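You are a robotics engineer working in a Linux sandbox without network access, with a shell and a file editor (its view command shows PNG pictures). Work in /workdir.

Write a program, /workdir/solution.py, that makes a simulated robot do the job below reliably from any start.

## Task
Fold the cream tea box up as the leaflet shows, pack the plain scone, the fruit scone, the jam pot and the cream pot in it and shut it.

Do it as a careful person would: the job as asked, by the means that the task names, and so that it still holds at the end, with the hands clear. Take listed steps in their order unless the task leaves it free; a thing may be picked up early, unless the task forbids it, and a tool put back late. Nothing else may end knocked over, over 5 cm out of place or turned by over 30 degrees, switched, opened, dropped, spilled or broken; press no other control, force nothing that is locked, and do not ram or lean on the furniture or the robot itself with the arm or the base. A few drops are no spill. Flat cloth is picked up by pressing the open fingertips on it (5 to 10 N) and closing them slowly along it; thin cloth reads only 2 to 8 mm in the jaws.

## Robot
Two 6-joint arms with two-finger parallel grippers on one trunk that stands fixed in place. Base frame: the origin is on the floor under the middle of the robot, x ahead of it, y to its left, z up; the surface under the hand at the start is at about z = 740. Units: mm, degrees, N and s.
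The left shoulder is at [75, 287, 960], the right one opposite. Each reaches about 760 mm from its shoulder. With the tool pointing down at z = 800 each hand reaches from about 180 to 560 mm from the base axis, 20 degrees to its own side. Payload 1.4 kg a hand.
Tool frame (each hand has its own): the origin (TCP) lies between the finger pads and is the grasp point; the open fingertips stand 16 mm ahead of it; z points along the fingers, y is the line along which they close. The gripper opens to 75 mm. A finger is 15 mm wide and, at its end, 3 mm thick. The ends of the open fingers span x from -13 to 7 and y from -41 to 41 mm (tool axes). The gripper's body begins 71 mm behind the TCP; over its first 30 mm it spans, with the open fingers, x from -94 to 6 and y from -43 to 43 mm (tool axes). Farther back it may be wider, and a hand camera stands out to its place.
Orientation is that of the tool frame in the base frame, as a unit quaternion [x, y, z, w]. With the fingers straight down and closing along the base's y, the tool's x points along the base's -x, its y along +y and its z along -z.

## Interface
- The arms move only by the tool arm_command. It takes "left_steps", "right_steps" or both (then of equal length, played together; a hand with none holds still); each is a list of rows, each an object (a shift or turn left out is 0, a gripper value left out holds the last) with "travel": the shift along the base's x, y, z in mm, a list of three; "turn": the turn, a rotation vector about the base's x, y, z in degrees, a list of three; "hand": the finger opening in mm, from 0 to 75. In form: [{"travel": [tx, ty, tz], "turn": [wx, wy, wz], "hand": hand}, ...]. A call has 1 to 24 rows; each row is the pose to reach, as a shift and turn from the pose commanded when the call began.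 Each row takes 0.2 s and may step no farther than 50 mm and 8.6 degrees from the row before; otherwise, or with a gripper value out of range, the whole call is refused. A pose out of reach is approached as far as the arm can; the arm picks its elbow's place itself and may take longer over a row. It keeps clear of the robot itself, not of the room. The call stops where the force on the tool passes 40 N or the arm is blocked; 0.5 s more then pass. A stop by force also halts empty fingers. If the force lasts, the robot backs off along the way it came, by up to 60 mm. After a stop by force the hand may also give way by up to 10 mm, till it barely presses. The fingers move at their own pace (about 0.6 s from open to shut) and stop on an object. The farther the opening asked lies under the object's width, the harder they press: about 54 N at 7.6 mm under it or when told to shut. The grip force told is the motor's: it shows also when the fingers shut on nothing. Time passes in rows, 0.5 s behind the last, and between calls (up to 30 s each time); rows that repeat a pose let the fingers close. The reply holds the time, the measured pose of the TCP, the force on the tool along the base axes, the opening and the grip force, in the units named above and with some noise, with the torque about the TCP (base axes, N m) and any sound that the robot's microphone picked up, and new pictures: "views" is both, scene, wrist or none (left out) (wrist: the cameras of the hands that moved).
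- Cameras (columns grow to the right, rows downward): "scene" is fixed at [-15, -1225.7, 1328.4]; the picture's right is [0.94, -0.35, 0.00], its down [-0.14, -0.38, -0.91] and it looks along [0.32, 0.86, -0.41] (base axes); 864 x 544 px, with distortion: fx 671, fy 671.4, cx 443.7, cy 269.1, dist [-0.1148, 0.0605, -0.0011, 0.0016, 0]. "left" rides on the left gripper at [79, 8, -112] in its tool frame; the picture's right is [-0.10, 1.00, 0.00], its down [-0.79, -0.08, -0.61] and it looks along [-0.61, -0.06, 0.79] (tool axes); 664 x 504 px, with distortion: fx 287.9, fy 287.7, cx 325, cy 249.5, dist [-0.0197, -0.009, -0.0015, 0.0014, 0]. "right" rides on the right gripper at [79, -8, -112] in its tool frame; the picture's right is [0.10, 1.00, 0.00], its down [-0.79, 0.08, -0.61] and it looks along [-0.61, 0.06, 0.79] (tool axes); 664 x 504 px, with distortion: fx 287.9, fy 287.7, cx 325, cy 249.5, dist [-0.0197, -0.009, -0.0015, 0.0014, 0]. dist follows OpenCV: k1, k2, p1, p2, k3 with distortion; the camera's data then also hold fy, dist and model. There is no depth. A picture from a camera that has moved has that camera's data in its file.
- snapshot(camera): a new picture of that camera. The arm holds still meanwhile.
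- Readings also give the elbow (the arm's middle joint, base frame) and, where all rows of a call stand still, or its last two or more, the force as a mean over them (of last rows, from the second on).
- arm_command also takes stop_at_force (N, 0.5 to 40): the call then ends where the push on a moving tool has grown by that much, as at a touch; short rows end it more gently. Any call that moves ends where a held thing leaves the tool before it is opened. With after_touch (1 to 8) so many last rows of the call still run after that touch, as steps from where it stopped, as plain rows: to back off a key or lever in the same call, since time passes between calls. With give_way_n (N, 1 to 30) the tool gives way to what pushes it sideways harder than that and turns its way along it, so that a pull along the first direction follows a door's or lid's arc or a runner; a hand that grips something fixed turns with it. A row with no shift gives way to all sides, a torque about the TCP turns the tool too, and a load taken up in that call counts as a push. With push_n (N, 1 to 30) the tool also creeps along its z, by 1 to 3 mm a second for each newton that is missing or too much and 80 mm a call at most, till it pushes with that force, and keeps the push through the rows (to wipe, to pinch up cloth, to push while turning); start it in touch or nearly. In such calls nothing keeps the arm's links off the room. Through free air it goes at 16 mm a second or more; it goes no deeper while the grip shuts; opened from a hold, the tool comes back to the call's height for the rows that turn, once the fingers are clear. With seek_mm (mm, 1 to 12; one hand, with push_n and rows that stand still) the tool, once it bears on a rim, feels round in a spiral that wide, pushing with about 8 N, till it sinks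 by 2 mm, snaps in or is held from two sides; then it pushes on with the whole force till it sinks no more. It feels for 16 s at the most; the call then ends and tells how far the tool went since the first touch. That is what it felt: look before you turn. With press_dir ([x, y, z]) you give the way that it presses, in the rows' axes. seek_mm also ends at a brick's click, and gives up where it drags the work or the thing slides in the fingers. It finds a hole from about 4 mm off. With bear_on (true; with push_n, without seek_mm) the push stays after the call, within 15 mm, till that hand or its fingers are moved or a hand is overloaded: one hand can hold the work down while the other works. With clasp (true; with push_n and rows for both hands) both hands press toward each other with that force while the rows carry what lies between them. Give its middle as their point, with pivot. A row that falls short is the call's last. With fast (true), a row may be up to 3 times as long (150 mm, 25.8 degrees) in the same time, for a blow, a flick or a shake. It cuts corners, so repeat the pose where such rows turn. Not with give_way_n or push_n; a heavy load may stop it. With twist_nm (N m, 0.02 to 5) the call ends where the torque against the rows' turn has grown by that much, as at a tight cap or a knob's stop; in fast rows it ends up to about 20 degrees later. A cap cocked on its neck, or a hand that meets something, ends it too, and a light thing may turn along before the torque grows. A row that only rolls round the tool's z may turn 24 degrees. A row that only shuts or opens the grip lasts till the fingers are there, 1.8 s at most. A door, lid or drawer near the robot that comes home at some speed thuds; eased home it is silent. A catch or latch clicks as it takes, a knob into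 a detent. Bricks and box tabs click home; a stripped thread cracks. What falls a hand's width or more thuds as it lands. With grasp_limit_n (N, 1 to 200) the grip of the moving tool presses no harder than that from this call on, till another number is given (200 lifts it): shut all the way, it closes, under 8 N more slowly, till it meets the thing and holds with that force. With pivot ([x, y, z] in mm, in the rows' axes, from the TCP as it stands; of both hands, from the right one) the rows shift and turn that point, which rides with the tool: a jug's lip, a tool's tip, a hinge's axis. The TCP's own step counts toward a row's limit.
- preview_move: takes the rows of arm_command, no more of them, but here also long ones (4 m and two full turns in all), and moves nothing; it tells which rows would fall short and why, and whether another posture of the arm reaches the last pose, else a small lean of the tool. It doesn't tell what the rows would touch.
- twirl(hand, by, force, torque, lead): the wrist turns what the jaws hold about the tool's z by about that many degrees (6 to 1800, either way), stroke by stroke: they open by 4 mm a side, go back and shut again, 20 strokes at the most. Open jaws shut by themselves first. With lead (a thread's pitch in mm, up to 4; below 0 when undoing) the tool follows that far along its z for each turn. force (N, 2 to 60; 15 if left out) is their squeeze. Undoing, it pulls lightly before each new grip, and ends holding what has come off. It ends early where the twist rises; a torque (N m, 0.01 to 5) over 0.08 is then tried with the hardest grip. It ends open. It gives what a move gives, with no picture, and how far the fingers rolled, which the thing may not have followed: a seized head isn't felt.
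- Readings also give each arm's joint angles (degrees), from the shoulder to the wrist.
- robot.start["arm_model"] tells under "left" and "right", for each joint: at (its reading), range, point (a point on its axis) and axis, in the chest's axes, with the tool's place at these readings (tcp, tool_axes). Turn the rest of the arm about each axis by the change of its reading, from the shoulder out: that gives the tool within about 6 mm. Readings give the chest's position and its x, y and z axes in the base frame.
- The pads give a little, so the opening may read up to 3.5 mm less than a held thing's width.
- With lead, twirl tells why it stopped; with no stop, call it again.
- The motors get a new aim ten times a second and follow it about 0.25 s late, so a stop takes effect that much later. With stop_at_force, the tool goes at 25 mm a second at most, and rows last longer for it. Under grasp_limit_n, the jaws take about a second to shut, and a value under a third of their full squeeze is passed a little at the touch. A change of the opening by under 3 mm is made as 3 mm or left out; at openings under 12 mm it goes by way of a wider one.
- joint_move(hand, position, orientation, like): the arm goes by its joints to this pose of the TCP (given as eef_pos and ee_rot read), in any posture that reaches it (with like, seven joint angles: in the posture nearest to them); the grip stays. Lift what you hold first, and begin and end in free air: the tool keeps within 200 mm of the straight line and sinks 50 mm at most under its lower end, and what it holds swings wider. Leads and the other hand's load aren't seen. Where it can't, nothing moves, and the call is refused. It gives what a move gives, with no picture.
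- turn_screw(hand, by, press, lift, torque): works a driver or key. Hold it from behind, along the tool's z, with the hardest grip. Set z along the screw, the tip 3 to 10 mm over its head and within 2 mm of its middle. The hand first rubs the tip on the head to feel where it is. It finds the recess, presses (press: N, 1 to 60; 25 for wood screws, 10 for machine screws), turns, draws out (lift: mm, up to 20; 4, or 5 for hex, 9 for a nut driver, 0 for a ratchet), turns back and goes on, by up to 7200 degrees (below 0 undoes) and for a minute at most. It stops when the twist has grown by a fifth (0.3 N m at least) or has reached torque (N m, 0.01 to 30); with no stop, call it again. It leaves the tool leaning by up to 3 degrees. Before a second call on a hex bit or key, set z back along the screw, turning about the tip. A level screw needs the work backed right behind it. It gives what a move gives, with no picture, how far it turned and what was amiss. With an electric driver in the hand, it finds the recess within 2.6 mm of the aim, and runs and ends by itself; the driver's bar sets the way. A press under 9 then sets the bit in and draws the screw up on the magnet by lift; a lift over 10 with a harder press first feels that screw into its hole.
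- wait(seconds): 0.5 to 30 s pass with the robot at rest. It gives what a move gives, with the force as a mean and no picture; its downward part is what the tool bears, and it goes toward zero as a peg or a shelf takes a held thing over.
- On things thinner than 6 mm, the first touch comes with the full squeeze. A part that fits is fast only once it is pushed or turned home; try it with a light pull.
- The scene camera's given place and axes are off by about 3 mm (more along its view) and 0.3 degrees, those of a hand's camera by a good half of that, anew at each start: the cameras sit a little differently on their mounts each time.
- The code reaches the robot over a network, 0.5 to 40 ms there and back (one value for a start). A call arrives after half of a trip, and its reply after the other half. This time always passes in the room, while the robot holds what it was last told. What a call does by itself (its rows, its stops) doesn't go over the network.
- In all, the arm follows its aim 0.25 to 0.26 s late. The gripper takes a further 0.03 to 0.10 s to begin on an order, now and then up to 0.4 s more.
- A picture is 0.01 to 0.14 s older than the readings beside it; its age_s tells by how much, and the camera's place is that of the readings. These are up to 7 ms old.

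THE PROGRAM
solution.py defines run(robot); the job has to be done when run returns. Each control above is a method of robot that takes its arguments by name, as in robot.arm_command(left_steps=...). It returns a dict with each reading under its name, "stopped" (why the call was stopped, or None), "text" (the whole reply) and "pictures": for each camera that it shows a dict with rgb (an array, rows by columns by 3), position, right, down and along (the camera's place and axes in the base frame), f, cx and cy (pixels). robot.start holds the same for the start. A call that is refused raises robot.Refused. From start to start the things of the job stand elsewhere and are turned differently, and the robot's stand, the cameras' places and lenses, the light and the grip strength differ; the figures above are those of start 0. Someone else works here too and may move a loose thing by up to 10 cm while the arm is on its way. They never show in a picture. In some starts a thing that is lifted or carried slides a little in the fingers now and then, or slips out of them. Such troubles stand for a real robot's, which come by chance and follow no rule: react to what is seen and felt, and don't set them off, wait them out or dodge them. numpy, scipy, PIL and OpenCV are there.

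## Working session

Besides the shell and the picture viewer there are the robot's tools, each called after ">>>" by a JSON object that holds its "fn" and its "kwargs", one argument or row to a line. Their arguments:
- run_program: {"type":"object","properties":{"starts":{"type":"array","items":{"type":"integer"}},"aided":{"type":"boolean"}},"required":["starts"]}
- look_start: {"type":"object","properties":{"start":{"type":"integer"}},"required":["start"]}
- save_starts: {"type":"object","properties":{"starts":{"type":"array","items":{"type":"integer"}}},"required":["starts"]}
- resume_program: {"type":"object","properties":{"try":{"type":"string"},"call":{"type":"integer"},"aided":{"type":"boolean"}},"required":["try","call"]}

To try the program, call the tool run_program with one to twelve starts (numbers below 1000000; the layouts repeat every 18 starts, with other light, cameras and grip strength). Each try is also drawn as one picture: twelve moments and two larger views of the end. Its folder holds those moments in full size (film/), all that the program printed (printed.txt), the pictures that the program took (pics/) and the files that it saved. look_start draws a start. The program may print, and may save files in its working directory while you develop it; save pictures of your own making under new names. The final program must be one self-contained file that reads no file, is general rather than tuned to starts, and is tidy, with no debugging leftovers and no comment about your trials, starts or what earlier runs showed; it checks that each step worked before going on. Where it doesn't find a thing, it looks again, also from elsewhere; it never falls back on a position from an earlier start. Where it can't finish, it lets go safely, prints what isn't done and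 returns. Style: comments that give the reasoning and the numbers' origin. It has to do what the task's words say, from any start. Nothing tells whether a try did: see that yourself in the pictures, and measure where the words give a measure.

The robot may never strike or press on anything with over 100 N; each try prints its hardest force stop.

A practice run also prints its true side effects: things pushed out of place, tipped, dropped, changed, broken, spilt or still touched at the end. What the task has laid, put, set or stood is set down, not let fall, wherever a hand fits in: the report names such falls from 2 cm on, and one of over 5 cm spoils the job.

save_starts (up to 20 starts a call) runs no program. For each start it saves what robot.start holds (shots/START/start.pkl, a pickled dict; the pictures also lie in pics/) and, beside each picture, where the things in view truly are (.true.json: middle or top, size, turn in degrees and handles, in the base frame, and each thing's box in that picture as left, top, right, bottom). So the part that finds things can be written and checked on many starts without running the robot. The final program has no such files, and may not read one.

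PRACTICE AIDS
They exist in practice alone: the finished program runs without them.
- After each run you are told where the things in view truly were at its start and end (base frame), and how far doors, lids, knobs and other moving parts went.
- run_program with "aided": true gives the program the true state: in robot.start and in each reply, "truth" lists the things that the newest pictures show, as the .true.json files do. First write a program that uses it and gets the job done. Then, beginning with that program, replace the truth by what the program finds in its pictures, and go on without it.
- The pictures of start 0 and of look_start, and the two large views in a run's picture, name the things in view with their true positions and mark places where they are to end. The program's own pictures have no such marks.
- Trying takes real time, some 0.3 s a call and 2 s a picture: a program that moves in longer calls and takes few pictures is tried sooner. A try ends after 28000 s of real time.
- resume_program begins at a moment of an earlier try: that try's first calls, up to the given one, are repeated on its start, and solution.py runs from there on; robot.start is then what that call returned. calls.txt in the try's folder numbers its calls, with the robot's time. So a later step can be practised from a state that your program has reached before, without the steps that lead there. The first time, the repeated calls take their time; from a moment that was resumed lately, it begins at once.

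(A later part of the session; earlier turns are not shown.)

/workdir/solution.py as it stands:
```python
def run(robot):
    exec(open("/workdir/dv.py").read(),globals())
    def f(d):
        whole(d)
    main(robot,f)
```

```bash
cd /workdir; sed -n 315,352p src/a_core.py; sed -n 1,240p src/b_sight.py
```

```text
                              for p in [a] + across + [b]]
                way[h] = [a] + across + [b, goal]
            yield way

    def route(self, goals, heights):
        """A way that the arms can go, or None. A list's later poses are not gone to, but have to be in reach."""
        later = {h: g[1:] if isinstance(g, list) else [] for h, g in goals.items()}
        for way in self.routes(goals, heights):
            if self.possible({h: way[h] + later[h] for h in way}):
                return way
        return None

    def travel(self, goals, **heights):
        """Go through free air to the goals, with each hand's fingertips at least at its height."""
        way = self.route(goals, heights)
        if not way:
            raise Trouble('no way for the arms')
        self.move(way, step=45, twist=8.3, rest=1)
        self.settle(goals)

    def settle(self, hands):
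        """In free air a hand rests within 4 mm of its command; if not, the command was lost track of."""
        lost = {h: arm.aim for h, arm in self.arms.items()
                if h in hands and np.linalg.norm(arm.command.p - arm.reading.p) > 6}
        if lost:
            self.wait(0.5)
            lost = {h: p for h, p in lost.items() if np.linalg.norm(self.arms[h].pose.p - p.p) > 5}
            for h in lost:
                self.arms[h].command = self.arms[h].reading
            if lost:
                self.move(lost)

    def grip(self, hand, width, limit=200):
        self.note(self.robot.arm_command(**{hand + '_steps': [{'hand': width}] * 2}, grasp_limit_n=limit))
        return self.arms[hand].width

    def wait(self, seconds):
        self.note(self.robot.wait(seconds=seconds))


# ---------------------------------------------------------------- the card

def mirrored(half):
    return [half[0]] + [(-x, y) for x, y in half] + half[:0:-1]


# Each panel's parent and its outline as the blank lies flat, the crease to the parent first. The box frame lies on
# the table under the middle of the base, with y toward the front wall. "Far" is its +x side, away from the robot.
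PANELS = {'base': (None, mirrored([(84, -89), (84, 89)])),
          'front wall': ('base', mirrored([(85.2, 89), (85.2, 132)])),
          'wall top': ('front wall', mirrored([(81.5, 132), (81.5, 138.7)])),
          'inner wall': ('wall top', mirrored([(81.5, 138.7), (78, 178.4)])),
          'back wall': ('base', mirrored([(84, -89), (84, -132.2)])),
          'lid': ('back wall', mirrored([(79.5, -132.2), (79.5, -300.2)])),
          'flap': ('lid', mirrored([(75, -300.2), (63, -334.3)]))}
SIDES = {1: 'far', -1: 'near'}
for s, side in SIDES.items():
    for name, parent, outline in (
            (' side', side + ' side', [(84, 85.6), (84, -85.6), (127, -85.6), (127, 85.6)]),
            (' front ear', side + ' side', [(125, 85.6), (86.4, 85.6), (86.4, 139.8), (116, 139.8), (125, 122)]),
            (' back ear', side + ' side', [(125, -85.6), (86.4, -85.6), (86.4, -135.6), (116, -135.6), (125, -118)]),
            (' wing', 'lid', [(79.5, -293), (79.5, -136.3), (92, -143.5), (104, -158), (113.6, -177), (113.6, -280)]),
            (' tab', 'inner wall', [(29, 178.4), (63, 178.4), (63, 181.2), (29, 181.2)])):
        PANELS[side + name] = ('base' if name == ' side' else parent, [(s * x, y) for x, y in outline])


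class Card:
    """The blank as slabs on hinges. Their faces are white, and their cut edges as brown as the table."""

    def __init__(self):
        self.names = list(PANELS)
        self.parents = [parent and self.names.index(parent) for parent, _ in PANELS.values()]
        outlines = [np.c_[outline, np.full(len(outline), CARD / 2)] for _, outline in PANELS.values()]
        self.hinges = np.array([(o[0] + o[1]) / 2 for o in outlines])
        self.axes = np.array([unit(o[1] - o[0]) * np.sign(np.cross(o[1] - o[0], o[2] - o[0])[2]) for o in outlines])
        self.carries = np.eye(len(outlines), dtype=bool)      # [panel, crease]: the crease swings the panel
        planes, marks = [], []
        for i, outline in enumerate(outlines):
            if i:
                self.carries[i] |= self.carries[self.parents[i]]
            creases = [j for j, name in enumerate(self.names) if j == i or self.parents[j] == i and 'tab' not in name]
            faces = [(*Z, CARD, True), (*-Z, 0, True)]
            for a, b in zip(outline, np.roll(outline, -1, 0)):
                along, length = unit(b - a), np.linalg.norm(b - a)
                out = np.cross(along, Z) * np.sign(np.cross(along, Z) @ (a - outline.mean(0)))
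                folded = any(abs(self.axes[j] @ out) + abs((self.hinges[j] - a) @ out) < 0.1 for j in creases)
                faces.append((*out, out @ a, folded))
                marks += [(*(a + along * d + Z * z), *along, i)
                          for d in np.arange(length % 6 / 2 + 3, length - 2, 6) for z in (-CARD / 2, CARD / 2)]
            planes.append(faces + faces[:1] * (8 - len(faces)))
        self.planes, self.marks = np.array(planes, float), np.array(marks)

    def unmoved(self, creases):
        """Which panels none of these creases swings."""
        return ~self.carries[:, [self.names.index(name) for name in creases]].any(1)

    def reach(self, crease):
        """How far from a crease the card that it swings extends."""
        i = self.names.index(crease)
        marks = self.marks[~self.unmoved([crease])[self.marks[:, 6].astype(int)], :3]
        return np.linalg.norm(np.cross(marks - self.hinges[i], self.axes[i]), axis=1).max()

    def points(self, frames, column=0):
        """The marks along all edges where they now are; with column 3, the edges' directions there."""
        panel = self.marks[:, 6].astype(int)
        turned = np.einsum('nij,nj->ni', frames[0][panel], self.marks[:, column:column + 3])
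        return turned if column else turned + frames[1][panel]

    def frames(self, box, angles):
        """For each panel the turn and shift that take it from flat to where it is."""
        R, t = [box.R], [box.p]
        for name, parent, hinge, axis in list(zip(self.names, self.parents, self.hinges, self.axes))[1:]:
            R.append(R[parent] @ turn(axis, angles[name]))
            t.append(t[parent] + (R[parent] - R[-1]) @ hinge)
        return np.array(R), np.array(t)

    def cast(self, frames, origin, rays):
        """How far along each ray it meets the card (inf: never), whether the card is white there, and whether it
        is sure to look so: the outside of a raised panel may take the colour of the table, which lights it."""
        normals = np.einsum('pij,pfj->pfi', frames[0], self.planes[..., :3])
        room = self.planes[..., 3] + np.einsum('pfi,pi->pf', normals, frames[1] - origin)
        rate = (normals.reshape(-1, 3) @ rays.T + 1e-9).astype(np.float32).reshape(*room.shape, -1)
        reach = room[..., None].astype(np.float32) / rate
        entry = np.where(rate < 0, reach, 0)
        near = entry.max(1)
        near[near >= np.where(rate > 0, reach, np.inf).min(1)] = np.inf
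        panel, each = near.argmin(0), np.arange(len(rays))
        depth, face = near[panel, each], entry[panel, :, each].argmax(1)
        return depth, np.isfinite(depth) & (self.planes[panel, face, 4] > 0), (face != 1) | (normals[panel, 1, 2] > 0.5)

    def edges(self, frames, view, anywhere=False):
        """Points where the view should show white card end: place, panel, pixel, the way out of the white, and
        whether the edge is sure to show."""
        panel = self.marks[:, 6].astype(int)
        place, along = self.points(frames), self.points(frames, 3)
        pixel = view.project(place)
        out = (view.project(place + along) - pixel) @ [[0, 1], [-1, 0]]
        out /= np.linalg.norm(out, axis=1)[:, None] + 1e-9
        depth = view.camera.local(place)[:, 2]
        k = np.flatnonzero((np.isfinite(view.sample(view.white, pixel)) | anywhere) & (depth > 30))

        def beside(pixels):
            return self.cast(frames, view.camera.p, view.rays(pixel[k] + pixels * out[k]))

        (near, white, _), (far, also, _) = beside(0.3), beside(-0.3)
        out[k[white]] *= -1
        k = k[(white != also) & (np.minimum(near, far) > depth[k] - 4)]
        # Blur swallows a strip of white or of brown that is much under two pixels wide.
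        _, white, sure = beside(-2)
        wide = white & ~beside(1.3)[1]
        return (*(values[k[wide]] for values in (place, panel, pixel, out)), sure[wide])


# ---------------------------------------------------------------- pictures

# The food in the order of packing: the hand on its side, its top's radius and height, its place in the box and the
# squeeze that it gets. A scone dents from 7 N on, and the jaws overshoot a light squeeze by up to 4 N.
Food = collections.namedtuple('Food', 'hand radius height spot squeeze')
FOOD = {'plain scone': Food('left', 23, 26, (33, 33), 2), 'fruit scone': Food('left', 23, 26, (-33, 33), 2),
        'jam pot': Food('right', 20, 30, (33, -33), 12), 'cream pot': Food('right', 24, 28, (-33, -33), 12)}


def ramp(values, zero, one):
    return np.nan_to_num((values - zero) / (one - zero)).clip(0, 1)


def level(xs, ys, z):
    """A grid of places at one height."""
    return np.stack(np.meshgrid(xs, ys, z, indexing='ij'), -1)[:, :, 0]


class View:
    """A picture without its distortion. `slope` tells how the robot's faults shift and turn its camera."""

    def __init__(self, picture, slope):
        self.focal, self.middle = vec(picture['f'], picture['fy']), vec(picture['cx'], picture['cy'])
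        lens = np.r_[np.c_[np.diag(self.focal), self.middle], [Z]]
        self.rgb = cv2.undistort(np.asarray(picture['rgb'], np.float32), lens, vec(*picture['dist']))
        self.given = Pose(picture['position'], orthonormal(np.c_[picture['right'], picture['down'], picture['along']]))
        self.camera, self.slope = self.given, slope
        self.own = np.zeros(6)      # what is left over for this picture alone, chiefly play in the joints
        # Light and shade change the brightness tenfold but leave blue over red alone: about 0.47 on the wood,
        # 1.7 times that on the card and 3 times that on the trays.
        red, green, blue = np.moveaxis(cv2.GaussianBlur(self.rgb, (0, 0), 0.7) + 1, 2, 0)
        wooden = (blue < 0.62 * red) & (red > 90)
        wood, grain = ([np.median((c / red)[wooden]) for c in (blue, green)] if wooden.sum() > 5000 else (0.47, 0.74))
        self.tint, self.hue = blue / red / wood, green / red / grain
        # The grippers are as grey as the card but far darker; thin dark lines are the card's own cut edges.
        dark = (red < np.where(self.tint > 1.2, 0.36, 0.27) * np.percentile(red, 90)).astype(np.uint8)
        self.dark = cv2.dilate(cv2.morphologyEx(dark, cv2.MORPH_OPEN, np.ones((7, 7))), np.ones((5, 5))) > 0
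        self.white = np.where(self.dark | (self.tint > 2.3), np.nan, blue - 1.3 * wood * red).astype(np.float32)

    def aim(self, faults):
        twist = self.slope @ faults + self.own
        self.camera = Pose(self.given.p + twist[:3], from_rotvec(twist[3:]) @ self.given.R)

    def project(self, places):
        seen = self.camera.local(places)
        return seen[..., :2] / np.maximum(seen[..., 2:], 1) * self.focal + self.middle

    def rays(self, pixels):
        flat = (pixels - self.middle) / self.focal
        return np.concatenate([flat, np.ones_like(flat[..., :1])], -1) @ self.camera.R.T

    def ground(self, pixels, height):
        rays = self.rays(pixels)
        return self.camera.p + rays * (height - self.camera.p[2]) / rays[..., 2:]

    @staticmethod
    def sample(image, pixels):
        """The image at the pixels; nan outside it."""
        if not pixels.size:
            return np.zeros(pixels.shape[:-1])
        grid = pixels.reshape(len(pixels), -1, 2).astype(np.float32)
        values = cv2.remap(image, grid, None, cv2.INTER_LINEAR, borderValue=(np.nan,) * 3)
        return values.reshape(pixels.shape[:-1] + image.shape[2:])

    def steps(self, pixels, out, radius):
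        """Where within the radius the white ends, along `out`, and how clearly: 0 to 1, or nan if that is hidden."""
        offsets = np.arange(-radius - 2, radius + 2.1, 0.5)
        line = self.sample(self.white, pixels[:, None] + offsets[:, None] * out[:, None])
        inner, outer = line[:, :-6], line[:, 6:]
        clear = np.nan_to_num((inner > 0) * (inner - outer) / (np.abs(inner) + np.abs(outer) + 8))
        drop = np.nan_to_num(line[:, 1:-5] - line[:, 5:-1])
        best, each = (drop * clear.clip(0))[:, 1:-1].argmax(1) + 1, np.arange(len(line))
        a, b, c = (drop[each, best + k] for k in (-1, 0, 1))
        offset = offsets[3 + best] + np.clip(0.25 * (c - a) / np.maximum(2 * b - a - c, 1e-3), -0.5, 0.5)
        return offset, np.where(np.isnan(inner + outer)[:, len(offsets) // 2 - 3], np.nan, clear[each, best])

    def rates(self, places, out):
        """Pixels along `out` for each mm that a place moves, and for each mm and degree that the camera does."""
        seen = self.camera.local(places)
        across = out * self.focal / seen[:, 2:]
        rate = np.c_[across, -(across * seen[:, :2]).sum(1) / seen[:, 2]] @ self.camera.R.T
        return rate, -np.c_[rate, np.radians(np.cross(places - self.camera.p, rate))]

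    def food(self, name, top, taken=(), near=None):
        """Where that item's top, at that height, shows best, and how well from 0 to 1. Places that are `taken`
        don't count, nor those far from `near`."""
        grid = level(np.arange(170, 770, 1.5), np.arange(-720, 720, 1.5), top)
        pixels, radius = self.project(grid), FOOD[name].radius
        hue, tint, red = (self.sample(image, pixels) for image in (self.hue, self.tint, self.rgb[..., 0].copy()))

        def share(image, inner, outer, toward=(0, 0)):
            """The image's mean over a ring round each place, or over the third of the ring that lies one way."""
            x, y = np.ogrid[-33:34:1.5, -33:34:1.5]
            r = np.hypot(x, y)
            ring = ramp(r, inner - 1.5, inner) * ramp(r, outer + 1.5, outer)
            ring *= x * toward[0] + y * toward[1] >= r * any(toward) / 2
            return cv2.filter2D(image.astype(np.float32), -1, ring / ring.sum())

        # Against the wood, hue and tint are 0.82 and 0.66 on a crust.
        if 'scone' in name:
            crust = ramp(hue, 0.94, 0.86) * ramp(hue, 0.6, 0.7) * ramp(tint, 1.1, 0.9)
            score = share(crust, 0, radius - 1) - share(crust, radius + 2, radius + 6)
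            # Currants are specks under 0.8 times as bright as the crust around them.
            red = np.nan_to_num(red)
            currants = ramp(share(red < 0.8 * cv2.blur(red, (7, 7)), 0, radius - 5), 0.004, 0.02)
            score *= 0.8 + 0.2 * (currants if 'fruit' in name else 1 - currants)
        else:
            # Wood, white and the trays' blue lie on one line of hue over tint, and so do their blends in a blurred
            # picture. The cream's yellow rim lies 0.2 over that line, the jam's red one 0.4 under it.
            rim = np.nan_to_num((hue - 1 - 0.34 * (tint - 1)) / (-0.28 if 'jam' in name else 0.13)).clip(0, 1.5)
            around = [(share(rim, radius - 4, radius - 1.5, way) - share(rim, radius - 13, radius - 10, way)).clip(0, 1)
                      for way in ((1, 0), (0, 1), (-1, 0), (0, -1))]
            score = np.prod(around, 0) ** 0.25 * share(ramp(tint, 1.05, 1.35), 0, radius - 10)
            if 'jam' in name and near is None:
                # Nothing else on the table is red, so a pot that shows no ring is still worth a closer look.
                score = np.maximum(score, 0.47 * np.tanh(6 * share(ramp(hue, 0.76, 0.66), 0, radius + 2)))
        for place in taken:
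            score[np.linalg.norm(grid[..., :2] - place[:2], axis=2) < 30] = 0
        if near is not None:
            score[np.linalg.norm(grid - near, axis=2) > 45] = 0
        best = grid[np.unravel_index(score.argmax(), score.shape)]
        weight = (score - 0.85 * score.max()).clip(1e-9) * (np.linalg.norm(grid - best, axis=2) < 10)
        return np.tensordot(weight, grid, 2) / weight.sum(), score.max()

    def fingertip(self, guess):
```

```bash
cd /workdir; sed -n 1,300p src/c_fold.py
```

```text
# ---------------------------------------------------------------- folding

MOMENT = 195    # N mm at which a long crease yields; let go, it springs back to 0.6 of its widest angle
SET = 10        # s for which a crease has to be held to keep that much


def stance(hand, across, tilt=0, lean=0, toe=0):
    """Tool axes in the box frame. The jaws close along `across`. The tool's top goes `lean` degrees toward its
    camera, which sits on the hand's own side or toward the robot, and `tilt` degrees the way of `across`;
    `toe` turns the camera's side away from it."""
    R = DOWN if abs(across[1]) > 0.5 else turn(Z, -90 * SIGN[hand]) @ DOWN
    return (turn(np.cross(Z, across), tilt) @ turn(np.cross(across, R[:, 0]), toe)
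            @ turn(np.cross(Z, R[:, 0]), lean) @ R)


def corner(R, side=None, width=0):
    """The lowest point of the pad on that side, in the tool frame; the tip is 13 mm wide."""
    return vec(np.clip(40 * -R[2, 0], -6, 7), 0 if side is None else np.sign(R[:, 1] @ side) * width / 2, TIP[2])


class Worker(Body):
    """Looks at the box and brings the hands to it. Places, axes and forces are given in the frame of the box."""

    def __init__(self, robot):
        super().__init__(robot)
        self.sight = Sight(self.arms)
        self.angles = self.sight.angles
        self.room = self.lift_off = self.berth = None
        self.unsure = self.troubled = False

    @property
    def box(self):
        return self.sight.box

    def outline(self):
        return self.sight.card.points(self.sight.card.frames(Pose(np.zeros(3), np.eye(3)), self.angles))

    def facing(self, hand, place, lean, swing=0):
        """Tool axes for reaching straight out from the shoulder to a place, then swung about the vertical."""
        x, y, _ = place - self.arms[hand].points[0]
        return turn(Z, math.degrees(math.atan2(y, x)) + swing) @ stance(hand, Y, 0, lean)

    def span(self, hand, place):
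        """How far out from the arm's upright first axis a place lies."""
        return np.linalg.norm((place - self.arms[hand].points[0])[:2])

    def views(self, cameras=HANDS):
        return [self.sight.view(c, self.robot.snapshot(camera=c)['pictures'][c]) for c in cameras]

    def view(self, hand):
        return self.views([hand])[0]

    def survey(self):
        """Find the blank, learn the arms' faults from how it looks in three unlike postures, and map the table."""
        sight, views = self.sight, []
        postures = [lambda h: Pose((300, 150 * SIGN[h], TABLE + 245), DOWN, 75),
                    lambda h: Pose((370, 310 * SIGN[h], TABLE + 210), turn(Z, 35 * SIGN[h]) @ DOWN, 75),
                    lambda h: Pose((380, 170 * SIGN[h] - 20, TABLE + 160), stance(h, X, 0, 10), 75)]
        for posture in postures + postures:
            self.travel({h: posture(h) for h in HANDS}, left=TABLE + 170, right=TABLE + 170)
            pair = self.views()
            for hand, view in zip(HANDS, pair):
                sight.mount(hand, view)
            if not views:
                anywhere = [sight.search([view], Pose((430, 0, TABLE), np.eye(3)), 220, 60) for view in pair]
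                sight.release(max(anywhere, key=lambda found: found[1])[0])
            for view in pair:
                sight.align(view, 40, 6)
            if min(sight.fit(pair, (14, 10, 6, 4, 2), learn=False)) > 0.5:
                sight.fit(pair, (2, 2))
                views += pair
            elif views:
                sight.release(sight.search(pair, sight.kept, 120, 21)[0])
            if len(views) == 6:
                break
        if len(views) < 4:
            raise Trouble('the blank is not to be seen')
        # The faults are better known now than when the first of these pictures were taken.
        for view in views:
            view.own[:] = 0
            view.aim(sight.faults)
        sight.fit(views, (6, 4, 2), learn=False)
        self.room = Room(sight, views)

    def look(self, views, creases=(), need=0.35):
        return self.sight.update(views, creases, need)

    def glance(self):
        """See from where the hands are that the box is still there; gives each hand's view."""
        views = self.views()
        if not self.look(views):
            raise Trouble('the box is not where it was')
        return dict(zip(HANDS, views))

    def inspect(self, *creases):
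        """After work on the box: look down on it with both hands to see where it lies and how these creases stand."""
        card = self.sight.card
        x, y, _ = np.mean([card.hinges[card.names.index(name)] for name in creases] or [-50 * Y], 0)
        highest = TABLE + self.outline()[:, 2].max()
        top = max(TABLE + 138, highest + 50)
        # From one side a panel's edge looks the same at two angles, so the right hand stands farther the crease's way.
        stagger = {'left': 0, 'right': np.clip(x, -70, 70)}
        views = []
        self.sight.release(self.box)
        # A true fit meets 0.8 or more of the edges; of a shut box, whose white faces are hidden, about 0.55.
        for y, z, lean, need in ((np.clip(y, -100, 10), top, (top - TABLE - 138) / 10, 0.65),
                                 (-60, max(top, TABLE + 240), 8, 0.45)):
            goals = {}
            for h in HANDS:
                # For each degree that it leans, a hand stands 7 mm farther back to see the same.
                spot = self.box.at((-38, y, 0)) + (stagger[h], 120 * SIGN[h], z - TABLE)
                back = max(7 * lean, self.span(h, spot) - 420)
                goals[h] = Pose((max(spot[0] - back, 290), *spot[1:]), stance(h, Y, 0, back / 7), 75)
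            with contextlib.suppress(Trouble):
                self.travel(goals, **dict.fromkeys(HANDS, max(TABLE + 83, highest + 15)))
                views += self.views()
                if self.look(views, creases, need):
                    return
        if not self.look(self.views(HANDS + ('scene',)), creases, 0.4):
            raise Trouble('the box is not to be seen')

    def approach(self, goals, **heights):
        """Travel to poses just over the box and look again, for it may have been moved meanwhile."""
        before = self.box
        self.travel(goals, **heights)
        # Should the box not show from here even after a look from above, the fault lies with the viewpoint.
        self.unsure = not self.look(self.views()) and not self.unsure
        if self.unsure or np.linalg.norm(self.box.p - before.p) > 12 or abs(self.box.yaw - before.yaw) > 4:
            raise Trouble('the box is not where it was')

    def place(self, hand, spot, R, point=TIP, width=None, force=None):
        """The command that puts a point of the tool on a spot, where it pushes with a force."""
        pose = self.box.tool(spot, R, point, width)
        return pose if force is None else self.arms[hand].pushing(pose, self.box.R @ force, point)

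    def rise(self, *hands, height=Body.SAFE):
        now = {h: self.arms[h].pose for h in hands}
        self.move({h: p.shifted(Z * max(5, height - p.at(TIP)[2])) for h, p in now.items()}, step=20)

    def retreat(self):
        """After trouble: take the force off, let go of the card and draw both hands straight back."""
        for back, wider in ((0, 0), (4, 14), (45, 0)):
            goals = {}
            for h, arm in self.arms.items():
                width = min(75, arm.width + wider) if wider else None
                goals[h] = arm.pose.shifted(-back * arm.pose.R[:, 2]).opened(width)
            with contextlib.suppress(Trouble, self.robot.Refused):
                self.move(goals, rest=2, grasp_limit_n=200)

    def lay(self, held, *fingers, reach=(), scraping=False, yaw=0):
        """Slide the box, if need be, to where a step has room that presses on the spot `held` and works at `fingers`.
        `reach` lists hands with poses that move along with the box and must come within reach; `scraping` says
        that the first finger slides on the table, and `yaw` is the turn of the box that suits the step best."""
        outline, edge, middle = self.outline()[::4], self.room.edge, Pose((390, 40, TABLE + 25), DOWN)
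        # Reach goes by the readings, which may lie a centimetre or so from where the pictures put the hands.
        bias = np.mean([arm.as_read(middle).p for arm in self.arms.values()], 0) - middle.p
        reach = [(self.arms[h], self.arms[h].as_read(self.raised(pose)).seen_from(self.box)) for h, pose in reach]

        def strain(box, slack):
            """By about how many mm this pose of the box is amiss. With slack, one that will just do counts as good."""
            spots = box.at([(*spot, 0) for spot in (held, *fingers)])
            (x, y, _), xs = box.p + bias, spots[:, 0] + bias[0]
            gap = self.room.clearance(box.at(outline))
            lacks = [(2, 15 - gap), (20, -gap), (1, 20 - self.room.clearance(spots)),
                     # The holding finger needs 20 mm of table beyond it for a lever.
                     (1, edge + 23 - spots[0, 0]),
                     # A finger that comes down just off the table's edge would catch on that instead of the card.
                     (1, 16 - abs(spots[1, 0] + 2 - edge) if scraping else 0),
                     # With its tips nearer than 247 a hand meets the trunk, and beyond 530 the arm is at full stretch.
                     (2, 254 - xs.min()), (2, xs.max() - 523),
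                     (2, max((arm.stretch(pose.placed_in(box)) for arm, pose in reach), default=0) - 495)]
            # The arms have most freedom with the box 386 ahead and 42 to the left.
            wishes = [(1, box.yaw - yaw, 0.3 if yaw else 0.7), (0.3, x - 386, 4), (0.3, y - 42, 5)]
            return (sum(weight * max(0, lack - slack) for weight, lack in lacks) +
                    sum(weight * max(0, abs(off) - leeway * slack) for weight, off, leeway in wishes))

        goal = min((Pose((x, y, TABLE), turn(Z, yaw + more))
                    for x in range(344, 446, 3) for y in range(-70, 130, 6) for more in (0, -4)),
                   key=lambda box: strain(box, 0))
        # After trouble, a pose that should just do is no longer good enough.
        slack = 2 if self.troubled else 7
        for _ in range(5):
            if strain(self.box, slack) < strain(goal, slack) + 3:
                break
            if self.angles['far side'] > 70:
                self.haul(goal, 44)
            else:
                self.slide(goal)
            self.sight.release(goal)
            self.inspect()
        self.berth = self.box

    def lid_is_open(self):
        return self.angles['back wall'] + self.angles['lid'] < 75

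    def moor(self):
        """Haul the open box back to where it last had room, if it has been moved since."""
        strayed = np.linalg.norm(self.box.p - self.berth.p) > 25 or abs(self.box.yaw - self.berth.yaw) > 8
        if strayed and self.lid_is_open():
            self.haul(self.berth, 30)       # jaws any wider would meet the food
            self.sight.release(self.berth)
            self.inspect()

    def slide(self, goal):
        """Draw the flat blank toward a pose with the shut fingers of both hands pressed on it."""
        # The table rubs all over a pressed panel, so the blank turns best when held by the small panels at its ends.
        flap = self.box.at((0, -308, 0))[0] > max(self.room.edge + 30, 265)
        spots = {'left': vec(0, 133, CARD), 'right': vec(0, -308 if flap else -110, CARD)}
        paths = {}
        for h, arm in self.arms.items():
            start = self.box.at(spots[h])
            way = goal.at(spots[h]) - start
            # At a lean of 10 the tips stand right under the wrist's axis, and neither dig in nor lift when dragged.
            R = self.facing(h, start + way / 2, np.interp(self.span(h, start), (450, 560), (10, 24)))
            on = Pose(start - R @ corner(R), R, 0)
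            # The card slides under half the pressing force, and the fingers creep on it by a quarter of their way.
            drag = 3.5 * way / max(6, np.linalg.norm(way))
            paths[h] = [on, arm.pushing(on, -7 * Z, corner(R)),
                        arm.pushing(on.shifted(1.25 * way), drag - 7 * Z, corner(R))]
        self.approach({h: path[0].shifted(25 * Z) for h, path in paths.items()})
        self.move(paths, step=9, rest=2)
        self.move({h: arm.pose for h, arm in self.arms.items()})
        self.rise(*HANDS)

    def haul(self, goal, width):
        """Take the box to a pose by a side wall, which the left jaws straddle at that width."""
        R, side = stance('left', X, 0, 30), -1 if self.angles['near side'] > 70 else 1

        def at(box, off=0):
            return box.tool(vec(side * 85.5, 40, 17) - off * R[:, 2], R, corner(R))

        self.approach({'left': at(self.box, 45).opened(width)})
        self.move({'left': at(self.box)}, rest=1)
        self.grip('left', 0, 30)
        self.move({'left': at(goal).shifted(Z)}, rest=2)
        self.grip('left', width)
        self.move({'left': at(goal, 40)}, step=20)
        self.rise('left')


class Folder(Worker):
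    """The moves that fold the card. In most of them one hand holds the box down while the other works."""

    def over(self, hand, spot, lean=31):
        """The pose from which the shut fingers come down to hold a spot of flat card."""
        R = stance(hand, X, 0, lean)
        return self.place(hand, vec(*spot, CARD)[:3] + 27 * Z, R, corner(R), 0)

    def hold(self, hand, spot, lean=31, force=28):
        """Press the card down, with the force set by the reading, well short of the arm's stop at 40 N."""
        R = stance(hand, X, 0, lean)
        spot, point, asked = vec(*spot, CARD)[:3], corner(R), force - 12
        on = self.place(hand, spot, R, point)
        self.move({hand: [on, self.place(hand, spot, R, point, force=-asked * Z)]}, rest=1)
        asked += force - self.arms[hand].force[2]
        self.move({hand: self.place(hand, spot, R, point, force=-asked * Z)})
        self.lift_off = {hand: [on, on.shifted(12 * Z)]}

    def let_go(self, **options):
        self.move(self.lift_off, **options)
        self.rise(*HANDS)

    def touch(self, hand, pose, force=7):
        """Lower a hand to a pose on the table; gives the height to add for that force. Past the table's edge: -5."""
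        arm = self.arms[hand]
        self.move({hand: pose.shifted(9 * Z)}, rest=2)
        free = arm.force[2]
        for z in np.arange(0, -9, -2.5):
            self.move({hand: pose.shifted(z * Z)}, step=5, rest=2)
            if arm.force[2] - free > 4:
                return z + (arm.force[2] - free - force) / 1.6
        return -5

    def peel(self):
        """Start the far side's crease. Nothing can get under flat card, and a pad that bears on an edge lifts only
        2 or 3 N before it slips. So the far side is held down and the near edge lifted: a lever of 211 mm."""
        self.lay((96, 40), (-132, -35), scraping=True)
        # The arms keep clear of each other while the two spots lie about the robot's middle.
        y = np.clip(0.7 * (26 - self.box.p[1]), -45, 5)
        hand, held, edge, length, width, push = 'right', (98, y + 55), vec(-127, y - 20, 0), 211, 45, 5.5

        def at(angle, tilt, force=push, z=5, off=0):
            R, (c, s) = stance(hand, -X, tilt, 25, 22), cos_sin(angle)
            along, normal = Z * s - X * c, Z * c + X * s
            return self.place(hand, edge + X * length + along * (length + off) + Z * (floor + z), R,
                              corner(R, -X, width), width, normal * min(1.3, angle / 8, force) - along * force)

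        floor = 0
        self.approach({'left': self.over('left', held), hand: at(0, 9, 0, 30, 6)})
        self.hold('left', held)
        floor = self.touch(hand, at(0, 9, 0, 0, 6))
        # The first pass, with the edge on the very tip, holds to about 33 degrees. It leaves the edge a little
        # in the air, so that the second gets further under it.
        for end, tilt in ((27, 9), (44, 13)):
            self.move({hand: [at(0, tilt, 0, 15, 7), at(0, tilt, 0, 0, 6)]})
            self.move({hand: [at(0, tilt, push * k, 0) for k in (0, 0.5, 1)]}, rest=1)
            # The tip sticks to the table short of the edge until it is nearly unloaded, so the start is slow.
            self.move({hand: at(0, tilt, z=12)}, step=1.5)
```

```bash
cd /workdir; cat src/e_job.py; cat dv.py
```

```text
# ---------------------------------------------------------------- the job

class Job(Packer):
    """The leaflet's steps. Each is checked by sight or by sound, and repeated until it holds."""

    def work(self, what, done, act, *creases, tries=4):
        """Repeat act(attempt) until done(). The act gives the angles it should leave, as a start for the look."""
        for attempt in range(tries):
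            if done():
                return
            try:
                self.angles.update(act(attempt) or {})
                self.troubled = False
            except (Trouble, self.robot.Refused) as trouble:
                print(f'{what}: {trouble}')
                self.troubled = True
                self.retreat()
            self.inspect(*creases)
        if not done():
            raise Trouble(f'could not {what}')

    def take_stock(self):
        """Find the blank; in a second round, look at each loose crease anew, in case an earlier look was mistaken."""
        if not self.room:
            return self.survey()
        groups = [[side + part for part in (' side', ' front ear', ' back ear')] for side in SIDES.values()]
        groups += [['front wall', 'wall top', 'inner wall']]
        groups += [['back wall', 'lid', name] for name in ('far wing', 'near wing', 'flap')]
        for group in groups:
            loose = [name for name in group if name not in self.sight.locked]
            if loose:
                self.inspect(*loose)

    def fold_side(self, s):
        name, *ears = (SIDES[s] + part for part in (' side', ' front ear', ' back ear'))

        def act(attempt):
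            start = self.angles[name]
            if start > 7:
                # A side that has been folded before goes some 10 degrees farther under the same stroke.
                self.sweep('left' if s > 0 else 'right', s, 148 - 2 * s + (start > 35) * (2 * attempt - 8))
                return {name: 86, **dict.fromkeys(ears, -12)}
            if s > 0:
                self.peel()
            else:
                self.fold_side(1)
                self.tip('left', 1, 45, (-97, -50), (-84, 0), -X, 46)
            return {name: 15}

        # Once its ear is turned in, a side can only be nudged.
        self.work(f'raise the {name}', lambda: self.angles[name] > 82 or self.angles[ears[0]] > 45,
                  act, name, *ears, tries=7)

    def fold_sides(self):
        # The box is tipped by its far side, which may get bent back by that, and so is checked once more.
        for s in (1, -1, 1):
            self.fold_side(s)

    def fold_ears(self, hand, end, order, angle):
        names = {s: f'{SIDES[s]} {end} ear' for s in order}

        def out():
            # A side that leans in shows that its ear has caught in a slot before it was creased.
            return [s for s in order
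                    if self.angles[names[s]] < 76 or end == 'front' and self.angles[SIDES[s] + ' side'] > 93]

        def act(attempt):
            # One ear at a time leaves more freedom for where the box lies.
            sides = out()[:1] if attempt else out()
            self.ears(hand, sides, angle + 2 * attempt)
            return {names[s]: 92 for s in sides}

        self.work(f'turn the {end} ears in', lambda: not out(), act, *names.values(), tries=5)

    def fold_front(self):
        wall = 'front wall', 'wall top', 'inner wall'

        def start(attempt):
            self.tip('right', -1, -62, (5, 112), (0, 89), Y, 33 + 4 * attempt, lean=34)
            return {'front wall': 13}

        def roll(attempt):
            # A wall that stays up has its tabs at the mouths of their slots, and may need no more than a press.
            if attempt % 2 and self.angles['front wall'] > 85:
                self.seat()
            else:
                self.roll(self.angles['front wall'], self.angles['wall top'] + self.angles['inner wall'])
            return dict(zip(wall, (89, 81, 99) if self.clicks else (52, 53, 10)))

        def seat(attempt):
            self.seat()
            # The latched wall holds itself, the front ears and the sides square.
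            square = {side + part: 90 for side in SIDES.values() for part in (' side', ' front ear')}
            square.update(zip(wall, (89, 88, 91)))
            self.sight.locked.update(square)
            return square

        if self.angles['front wall'] < 75:
            self.fold_ears('left', 'front', (-1, 1), 142)
            self.work('start the front wall', lambda: self.angles['front wall'] > 8, start, 'front wall')
            # A side that leans out lifts the tip of its ear into the way of the inner wall.
            for s, side in SIDES.items():
                with contextlib.suppress(Trouble):
                    self.work(f'set the {side} side upright', lambda: self.angles[side + ' side'] > 85.5,
                              lambda attempt: self.nudge(s, 3 * attempt), side + ' side', tries=2)
        # Each of the two tabs clicks as it goes home.
        self.work('latch the front wall', lambda: self.clicks >= 2, roll, *wall, tries=6)
        self.work('seat the front wall', lambda: 'front wall' in self.sight.locked, seat)

    def lid_is_up(self):
        """Whether a finger can get under the lid's edge."""
        return self.angles['back wall'] + self.angles['lid'] > 13

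    def fold_back_ears(self):
        if not self.lid_is_up():
            self.fold_ears('right', 'back', (1, -1), 146)

    def fold_back(self):
        def act(attempt):
            if self.lid_is_up():
                self.raise_wall()
                return {'back wall': 46, 'lid': 10}
            # Pressing on the lid keeps the wall flat as well, and leaves the hands more room. Turning about a line
            # 3 mm inside the crease keeps the crease on the table.
            self.tip('left', -1, 42, (10, -180), (0, -86), -Y, 52, lean=42)
            return {'back wall': 18, 'lid': 0}

        # It springs back to about half, and stands only once the lid is shut.
        self.work('raise the back wall', lambda: self.angles['back wall'] > 34, act, 'back wall', 'lid', tries=5)

    def fold_wings(self):
        # The slants keep the wrist's roll within its range and the elbow off the trunk; 154 springs back to 90.
        for s, slants, least in ((-1, (12, 12, 22), 48), (1, (-10, 5, 50), 0)):
            name = SIDES[s] + ' wing'

            def act(attempt):
                self.bend(name, (102 * s, -279), s, slants, 154, least)
                return {name: 91}

            def done():
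                # Under 86 degrees a wing would land on top of the side wall. The pictures may read a few degrees
                # short, so a stroke that went all the way with the card in the jaws gets the benefit of the doubt.
                return self.angles[name] > (87 if self.troubled else 80) or not self.lid_is_open()

            self.work(f'fold the {name}', done, act, 'back wall', 'lid', name, tries=5)

    def fold_flap(self):
        def act(attempt):
            self.bend('flap', (0, -324), 1, (-45,) * 3, 98)
            return {'flap': 58}

        # Much more than 60 degrees would leave the flap too little spring to hold the lid shut.
        self.work('fold the flap', lambda: self.angles['flap'] > 48 or not self.lid_is_open(), act,
                  'back wall', 'lid', 'flap', tries=5)

    def in_place(self, name, foot, within):
        return foot is not None and np.linalg.norm(self.box.local(foot)[:2] - FOOD[name].spot) < within

    def stow(self, name):
        foot, failures = None, 0
        for _ in range(6):
            try:
                if foot is None:
                    self.fold_back()
                    self.moor()
                    foot = self.find(name)
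                if self.in_place(name, foot, 12):
                    self.packed[name] = self.box.local(foot)
                    return
                self.carry(name, foot, failures)
                foot = self.glimpse(name, self.glance()[FOOD[name].hand])[0]
            except (Trouble, self.robot.Refused) as trouble:
                print(f'pack the {name}: {trouble}')
                foot, failures = None, failures + 1
                self.inspect('back wall', 'lid')
        raise Trouble(f'could not pack the {name}')

    def pack(self):
        def done():
            # All four are looked at once more; within 18 mm of its spot an item is clear of the wings and the flap.
            if self.packed and self.lid_is_open():
                view = self.view('left')
                self.packed = {name: spot for name, spot in self.packed.items()
                               if self.in_place(name, self.glimpse(name, view)[0], 18)}
            return len(self.packed) == len(FOOD)

        def act(attempt):
            for name in FOOD:
                if name not in self.packed:
                    self.stow(name)

        self.work('pack the food', done, act, 'back wall', 'lid', tries=2)

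    def shut(self):
        def act(attempt):
            self.fold_back()
            self.shut_lid()
            return {'back wall': 88, 'lid': 94, 'flap': 85}

        # A lid whose flap has missed springs back by 30 degrees or more.
        self.work('shut the lid', lambda: self.angles['back wall'] > 80 and self.angles['lid'] > 86, act,
                  'back wall', 'lid')

    def perform(self):
        steps = {'find the blank': self.take_stock,
                 'raise the sides': self.fold_sides,
                 'roll the front wall': self.fold_front,
                 'turn the back ears in': self.fold_back_ears,
                 'raise the back wall': self.fold_back,
                 'fold the wings': self.fold_wings,
                 'fold the flap': self.fold_flap,
                 'pack the food': self.pack,
                 'shut the lid': self.shut}
        # A step that already holds is passed over, so a second round takes up wherever something is amiss.
        for _ in range(2):
            left = list(steps)
            try:
                while left:
                    steps[left[0]]()
                    left.pop(0)
                return print('The box is folded, packed and shut.')
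            except (Trouble, self.robot.Refused, ValueError) as trouble:    # the last: a fit with no solution
                print(f'{left[0]}: {trouble}')
                self.retreat()
        print('Not done:', ', '.join(left))


def run(robot):
    Job(robot).perform()
# development wrapper: logging, comparison with the truth, checkpoints for resume
import sys,pickle,glob,os,copy,time,traceback
for _f in sorted(glob.glob('/workdir/src/*.py')): exec(compile(open(_f).read().replace('\ndef run(','\ndef real_run('),_f,'exec'))
import builtins
if 'MOCK' not in globals():
    _log=open('log.txt','w',buffering=1)
    def print(*a,**k): builtins.print(*a,**dict(k,file=_log))
def main(robot,f,state=None):
    d=Dev(robot,state)
    try: f(d); builtins.print('done')
    except Exception as e: traceback.print_exc(file=_log); builtins.print('FAILED',repr(e))
np.set_printoptions(suppress=True,linewidth=200,precision=1)
SHORT={'right side':'RS','left side':'LS','right front ear':'RFE','left front ear':'LFE','right back ear':'RBE','left back ear':'LBE','front wall':'FW','wall top':'WT','inner wall':'IW','back wall':'BW','lid':'LID','lid flap':'FL','right lid wing':'RW','left lid wing':'LW'}
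MINE={v:k.replace('right','near').replace('left','far').replace('lid ','') for k,v in SHORT.items()}
class Spy:
    "wraps the robot, keeps the truth"
    def __init__(s,robot):
        s.r=robot; s.start=dict(robot.start); s.Refused=robot.Refused; s.T={}; s.n=0; s.fresh=set(); s.see(s.start); s.last=s.start
        if 'arm_model' not in s.start: s.start['arm_model']=pickle.load(open('/workdir/shots/0/start.pkl','rb'))['arm_model']
    def see(s,r):
        if r.get('truth') is not None and 'clock' in r:
            s.fresh={t['name'] for t in r['truth']}; s.T.update({t['name']:t for t in r['truth']}); s.derive()
        s.clock=r.get('clock',getattr(s,'clock',0))
    def derive(s):
        N='cream tea box '; s.extra=set()
        if N[:-1] not in s.fresh: return
        loc=lambda n,k:s.pose().local(s.T[N+n][k])[1:]-(0,1.3)
        put=lambda n,a:(s.T.setdefault(N+n,{'axis':[-1,0,0]}).update(now=a),s.extra.add(N+n))
        hinge=None
        if N+'lid' in s.fresh: hinge=loc('lid','pivot')
        elif N+'lid flap' in s.fresh:
            v=loc('lid flap','pivot')-(-89,0); L=np.linalg.norm(v)
            lid=np.degrees(np.arccos(np.clip((L*L-43.2**2-168**2)/2/43.2/168,-1,1)))
            if N+'back wall' not in s.fresh: put('back wall',np.degrees(np.arctan2(v[1],-v[0])-np.arcsin(168*np.sin(np.radians(lid))/L))%360)
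            put('lid',lid)
        if hinge is not None and N+'back wall' not in s.fresh: put('back wall',np.degrees(np.arctan2(hinge[1],-89-hinge[0])))
    extra=()
    def __getattr__(s,k):
        def f(**kw):
            r=getattr(s.r,k)(**kw); s.n+=1; s.see(r)
            if 'left_eef_pos' in r: s.last=r
            ex=[l for l in r['text'].split('\n') if l and not l.startswith(('left_','right_','chest','clock','every row','left joints','right joints','pic'))]
            if ex and k!='snapshot': print('   !',s.n,k,str(ex)[:200])
            return r
        return f
    def pose(s):
        b=s.T['cream tea box']; c=b['centre']; yaw=b['yaw']%360-180
        for n,sg in (('cream tea box back wall',-1),('cream tea box front wall',1)):
            if n in s.fresh:
                a=s.T[n]['axis']; yaw=np.clip(np.degrees(np.arctan2(sg*a[1],sg*a[0])),yaw-.5,yaw+.5)
        return Pose((c[0],c[1],740),turn(Z,yaw))
    def angles(s):
        out={}
        for k,v in SHORT.items():
            k='cream tea box '+k
            if k in s.T: out[v]=(s.T[k]['now'],'' if k in s.fresh else '~' if k in s.extra else '?')
        return out
class Dev(Job):
    SAVE=('sight','room','clicks','gauge','notes')
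    def __init__(s,robot,state=None):
        Job.__init__(s,Spy(robot)); s.spy=s.robot; s.mock=type(robot).__name__=='Mock'; s.gauge=None; s.shown={}; s.notes={}; s.log=[]; s.dir=os.getcwd()
        if s.mock:
            for a in s.arms.values(): a.fault[:]=0
        if state:
            d=[pickle.load(open(f,'rb')) for f in glob.glob(f'/workdir/runs/{state}/ck_*.pkl')]; d=min(d,key=lambda d:abs(d['clock']-s.spy.clock)); print('resumed',d['tag'],d['clock'],s.spy.clock)
            g=s.sight; g.faults[:]=d['faults']; g.doubt=d['doubt']; g.levers=d['levers']; g.locked=set(d.get('locked',g.locked)); g.box=g.kept=Pose(*d['box']); s.angles.update(d['angles'])
            s.room=Room.__new__(Room); s.room.__dict__.update(d['room']); s.clicks=d['clicks']; s.gauge=d['gauge'] and Pose(*d['gauge']); s.spy.T={**d['T'],**s.spy.T}; s.spy.n=d['n']; s.notes=d['notes']
            s.__dict__.update(d.get('more',{})); s.berth=Pose(*(d.get('berth') or d['box']))
            for h,a in s.arms.items():
                new=Arm(d['start'],h); a.__dict__.update({k:v for k,v in new.__dict__.items() if k in('home','range','points','axes','tool')}); a.command=Pose(*d['cmd'][h])
            s.spy.start.update(d['start'])
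    def state(s):
        g=s.sight; P=lambda p:p and (p.p,p.R)
        return dict(clock=s.spy.clock,n=s.spy.n,faults=g.faults.copy(),doubt=g.doubt.copy(),levers=g.levers,locked=set(g.locked),box=P(g.kept),angles=dict(s.angles),room=s.room and s.room.__dict__,clicks=s.clicks,gauge=P(s.gauge),T=copy.deepcopy(s.spy.T),notes=s.notes,
                    cmd={h:P(a.command) for h,a in s.arms.items()},start={k:v for k,v in s.spy.start.items() if k not in('pictures','truth')},more={k:getattr(s,k) for k in('packed','seen') if hasattr(s,k)},berth=P(s.berth))
    def checkpoint(s,tag):
        if not s.mock: pickle.dump(dict(s.state(),tag=tag),open(f'ck_{s.spy.n:04d}.pkl','wb'))
    def true_box(s):
        t=s.spy.pose(); return Pose(s.gauge.at(t.p),s.gauge.R@t.R)
    def report(s,full=False):
        out=f'box{s.box.p[:2]} {s.box.yaw:.1f}'; T=s.spy.angles()
        if 'cream tea box' in s.spy.T and not s.mock:
            if s.gauge is None: t=s.spy.pose(); R=s.box.R@t.R.T; s.gauge=Pose(s.box.p-R@t.p,R)
            t=s.true_box(); out+=f' err{t.local(s.box.p)[:2]} {s.box.yaw-t.yaw:.1f}'
        for k,n in MINE.items():
            a=s.angles[n]; t,q=T.get(k,(a,'?')); old=s.shown.get(k,(0,0))
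            if abs(a-old[0])>2.5 or abs(t-old[1])>2.5 or (abs(a-t)>4 and q!='?') or (full and abs(a)>2): out+=f' {k}={a:.0f}/{t:.0f}{q}'; s.shown[k]=(a,t)
        return out
    def say(s,tag,*hands,point=TIP):
        print(s.spy.n,f'{s.spy.clock:.0f}s',tag,*[f"{h[0].upper()}{s.box.local(s.arms[h].pose.at(point))} F{s.arms[h].force@s.box.R} w{s.arms[h].width}" for h in hands],
              ' '.join(f'{k}={t:.1f}{q}' for k,(t,q) in s.spy.angles().items() if k in s.watch),('tb'+str(s.box.local(s.true_box().p)[:2])) if s.gauge else '',s.tab() if 'IW' in s.watch else '')
    watch=()
    def shot(s,*cams):
        for c in cams: s.robot.snapshot(camera=c)
    def views(s,cameras=HANDS):
        pics={c:s.robot.snapshot(camera=c)['pictures'][c] for c in cameras}
        s.entry=dict(s.state(),room=None,pics={c:dict(p,rgb=cv2.imencode('.png',np.asarray(p['rgb']))[1]) for c,p in pics.items()},reply={k:v for k,v in s.spy.last.items() if k not in('pictures','truth')},truth=s.spy.angles(),creases=(),caller=sys._getframe(1).f_code.co_name)
        s.entry['n']=s.spy.n; pickle.dump(s.entry,open(f'look_{s.spy.n:04d}.pkl','wb'))
        return [s.sight.view(c,p) for c,p in pics.items()]
    def survey(s):
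        if s.mock:
            s.sight.release(s.spy.pose()); s.room=Room.__new__(Room); s.room.edge=0; s.room.free=np.full((10,10),99.); return
        if s.room: return
        Job.survey(s); print(s.spy.n,'survey',s.report(),'edge',s.room.edge,*[a.fault[16:19] for a in s.arms.values()]); s.checkpoint('survey')
    def look(s,views,creases=(),need=.35):
        if s.mock: return True
        t=time.time(); s.entry.update(need=need,creases=creases,caller=sys._getframe(1).f_code.co_name); pickle.dump(s.entry,open(f'look_{s.spy.n:04d}.pkl','wb'))
        ok=s.sight.update(views,creases,need); sh=copy.deepcopy(s.sight).fit(copy.deepcopy(views),(2,),learn=False)
        print(s.spy.n,f'{s.spy.clock:.0f}s','  ',s.entry['caller'],'' if ok else 'FAILED',np.round(np.array(sh)*100).astype(int),s.report())
        if s.trust:
            for k,(t,q) in s.spy.angles().items():
                if q!='?' and abs(s.angles[MINE[k]]-t)>s.trust: print('   OVERRIDE',k); s.angles[MINE[k]]=t
        return ok
    trust=0
    def inspect(s,*c): Job.inspect(s,*c); s.checkpoint('inspect')
    def touch(s,*a): z=Job.touch(s,*a); print('   floor',round(z,1)); return z
    def lay(s,*a,**k):
        if not s.mock: Job.lay(s,*a,**k)
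    def place(s,hand,spot,R,point=TIP,width=None,force=None):
        p=Job.place(s,hand,spot,R,point,width,force)
        if force is not None: p.nominal=(s.box.tool(spot,R,point,width),s.box.R@force)
        return p
    def move(s,goals,**kw):
        if s.mock:
            for h,g in goals.items():
                g=g[-1] if isinstance(g,list) else g; n=getattr(g,'nominal',None)
                s.spy.r.actual[h]=n and (s.arms[h].as_read(n[0]),-n[1]+3*Z)
        f=sys._getframe(1); who=[]
        while f and len(who)<4:
            if f.f_code.co_filename.startswith('/workdir/src') and f.f_code.co_name not in('lead','bear','<lambda>','act','work'): who.append(f'{f.f_code.co_name}:{f.f_lineno}')
            f=f.f_back
        P=lambda p:(p.p,p.R,p.w)
        e=dict(n=s.spy.n,who=who,now={h:P(a.command) for h,a in s.arms.items()},w={h:a.width for h,a in s.arms.items()},q={h:a.q for h,a in s.arms.items()},box=s.box and (s.box.p,s.box.yaw),
               path={h:[P(s.arms[h].as_read(p)) for p in (g if isinstance(g,list) else [g])] for h,g in goals.items()})
        try: r=Job.move(s,goals,**kw)
        finally:
            e['end']={h:(a.q,a.force) for h,a in s.arms.items()}
            with open(s.dir+'/moves.pkl','ab') as o: pickle.dump(e,o)
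        if s.trace: s.say('mv',*s.trace)
        return r
    trace=()
    def grip(s,hand,width,limit=200):
        r=Job.grip(s,hand,width,limit)
        if s.trace: s.say(f'grip {width}/{limit}',*s.trace)
        return r
    def tab(s):
        T=s.spy.angles(); a=np.cumsum([T[k][0] for k in('FW','WT','IW')]); v=lambda a:vec(*cos_sin(a))
        return 'tab'+str(vec(89,1.35)+43*v(a[0])+6.7*v(a[1])+44.2*v(a[2]))
    def wait(s,seconds):
        Job.wait(s,seconds)
        if seconds>=3 and not s.mock:
            T=s.spy.angles(); print('      held',*[f'{k}={t:.0f}{q}' for k,(t,q) in T.items() if abs(t-s.angles[MINE[k]])>6 and q!='?'],'F',*[a.force@s.box.R for a in s.arms.values()])
    def item(s,name):
        t=s.spy.T.get(name)
        return None if t is None or s.gauge is None else s.gauge.at(t['centre'])
    def slid(s,name,view,width):
        r=Job.slid(s,name,view,width); a=s.arms[FOOD[name].hand]; t=s.spy.T.get(name); t=a.pose.p[2]-21-t['foot_top_z'][0] if t else 99
        if r>5 or abs(r-t)>4: print(s.spy.n,'   slid',round(r),'true',round(t),'w',a.width,width)
        return r
    def take(s,name):
        w=Job.take(s,name); print(s.spy.n,'   took',name[:5],w); return w
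    def glimpse(s,name,hand):
        f,m=Job.glimpse(s,name,hand); t=s.item(name); T=s.spy.T.get(name,{})
        print(s.spy.n,f'{s.spy.clock:.0f}s  see',name[:5],f if f is None else np.round(f),f'{m:.2f}','' if t is None or f is None else f'err{(f-t)[:2]} z{T["foot_top_z"][0]:.0f}','' if name in s.spy.fresh else 'stale',f'TILT{T["tilt"]}' if T.get('tilt',0)>5 else '')
        return f,m
    def bear(s,name,poses,**k):
        try: Job.bear(s,name,poses,**k)
        finally:
            a=s.arms[FOOD[name].hand]; t=s.item(name)
            if t is None or np.linalg.norm(t-a.pose.p+(0,0,6))>7 or not s.holds(name): print(s.spy.n,'   bear z',round(a.pose.p[2]-740),'w',a.width,None if t is None else np.round(t-a.pose.p),'tilt',s.spy.T.get(name,{}).get('tilt'),'' if name in s.spy.fresh else 'stale')
def _logged(name):
    f=getattr(Job,name)
    def g(s,*a,**k):
        print(s.spy.n,f'{s.spy.clock:.0f}s',name.upper(),*[np.round(x.p[:2]) if isinstance(x,Pose) else round(x) if isinstance(x,float) else x for x in a if not isinstance(x,(tuple,np.ndarray))])
        r=f(s,*a,**k)
        if name=='roll' and s.mock: s.clicks=2
        return r
    setattr(Dev,name,g)
for _n in ('slide','haul','peel','sweep','tip','ears','nudge','roll','seat','bend','raise_wall','shut_lid','carry'):
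    if hasattr(Job,_n): _logged(_n)

STEPS=('survey','fold_sides','fold_front','fold_back_ears','fold_back','fold_wings','fold_flap','pack','shut')
def whole(d,first='survey',last='shut'):
    if (first,last)==('survey','shut'): d.perform()
    else:
        for n in STEPS[STEPS.index(first):STEPS.index(last)+1]: getattr(d,n)()
    d.shot('scene'); print('END',d.report(True))
```

```bash
cd /workdir; cat src/*.py > solution.py; python3 lg.py 142_start295 0 135 | cut -c1-220; ls runs/142_start295/pics | head -60; ls runs/142_start295 | head -60
```

```text
12 survey (328,103) -13.1 edge 0 [-0.2 0.6 -1.2] [0.8 0 -3 ] | 12 PEEL | 12 SLIDE [374 62] | 23 i [78 86] (375,61) -5.9 | floor -0.3 | held LS=27 BW=8 | held LS=46 BW=15 | 49 i FAILED [6 16] (374,60) -5.9 LS=15/13? | 53 
000_left.json
000_left.png
000_right.json
000_right.png
000_scene.json
000_scene.png
003_left.json
003_left.png
004_right.json
004_right.png
008_left.json
008_left.png
009_right.json
009_right.png
013_left.json
013_left.png
014_right.json
014_right.png
017_left.json
017_left.png
018_right.json
018_right.png
025_left.json
025_left.png
026_right.json
026_right.png
030_left.json
030_left.png
031_right.json
031_right.png
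060_left.json
060_left.png
061_right.json
061_right.png
064_left.json
064_left.png
065_right.json
065_right.png
066_left.json
066_left.png
068_right.json
068_right.png
069_scene.json
069_scene.png
076_left.json
076_left.png
077_right.json
077_right.png
081_left.json
081_left.png
082_right.json
082_right.png
086_left.json
086_left.png
087_right.json
087_right.png
091_left.json
091_left.png
092_right.json
092_right.png
calls.txt
ck_0012.pkl
ck_0023.pkl
ck_0067.pkl
ck_0078.pkl
ck_0086.pkl
ck_0097.pkl
ck_0105.pkl
ck_0116.pkl
ck_0127.pkl
ck_0138.pkl
ck_0154.pkl
ck_0174.pkl
ck_0188.pkl
ck_0204.pkl
ck_0218.pkl
ck_0238.pkl
ck_0258.pkl
ck_0272.pkl
ck_0308.pkl
ck_0320.pkl
ck_0340.pkl
ck_0360.pkl
ck_0376.pkl
ck_0390.pkl
ck_0410.pkl
ck_0430.pkl
ck_0450.pkl
ck_0571.pkl
ck_0596.pkl
film
film.png
log.txt
look_0004.pkl
look_0008.pkl
look_0012.pkl
look_0016.pkl
look_0023.pkl
look_0027.pkl
look_0049.pkl
look_0053.pkl
look_0056.pkl
look_0063.pkl
look_0067.pkl
look_0071.pkl
look_0075.pkl
look_0078.pkl
look_0082.pkl
look_0086.pkl
look_0090.pkl
look_0094.pkl
look_0097.pkl
look_0101.pkl
look_0105.pkl
look_0109.pkl
look_0113.pkl
look_0116.pkl
look_0120.pkl
look_0127.pkl
look_0131.pkl
```

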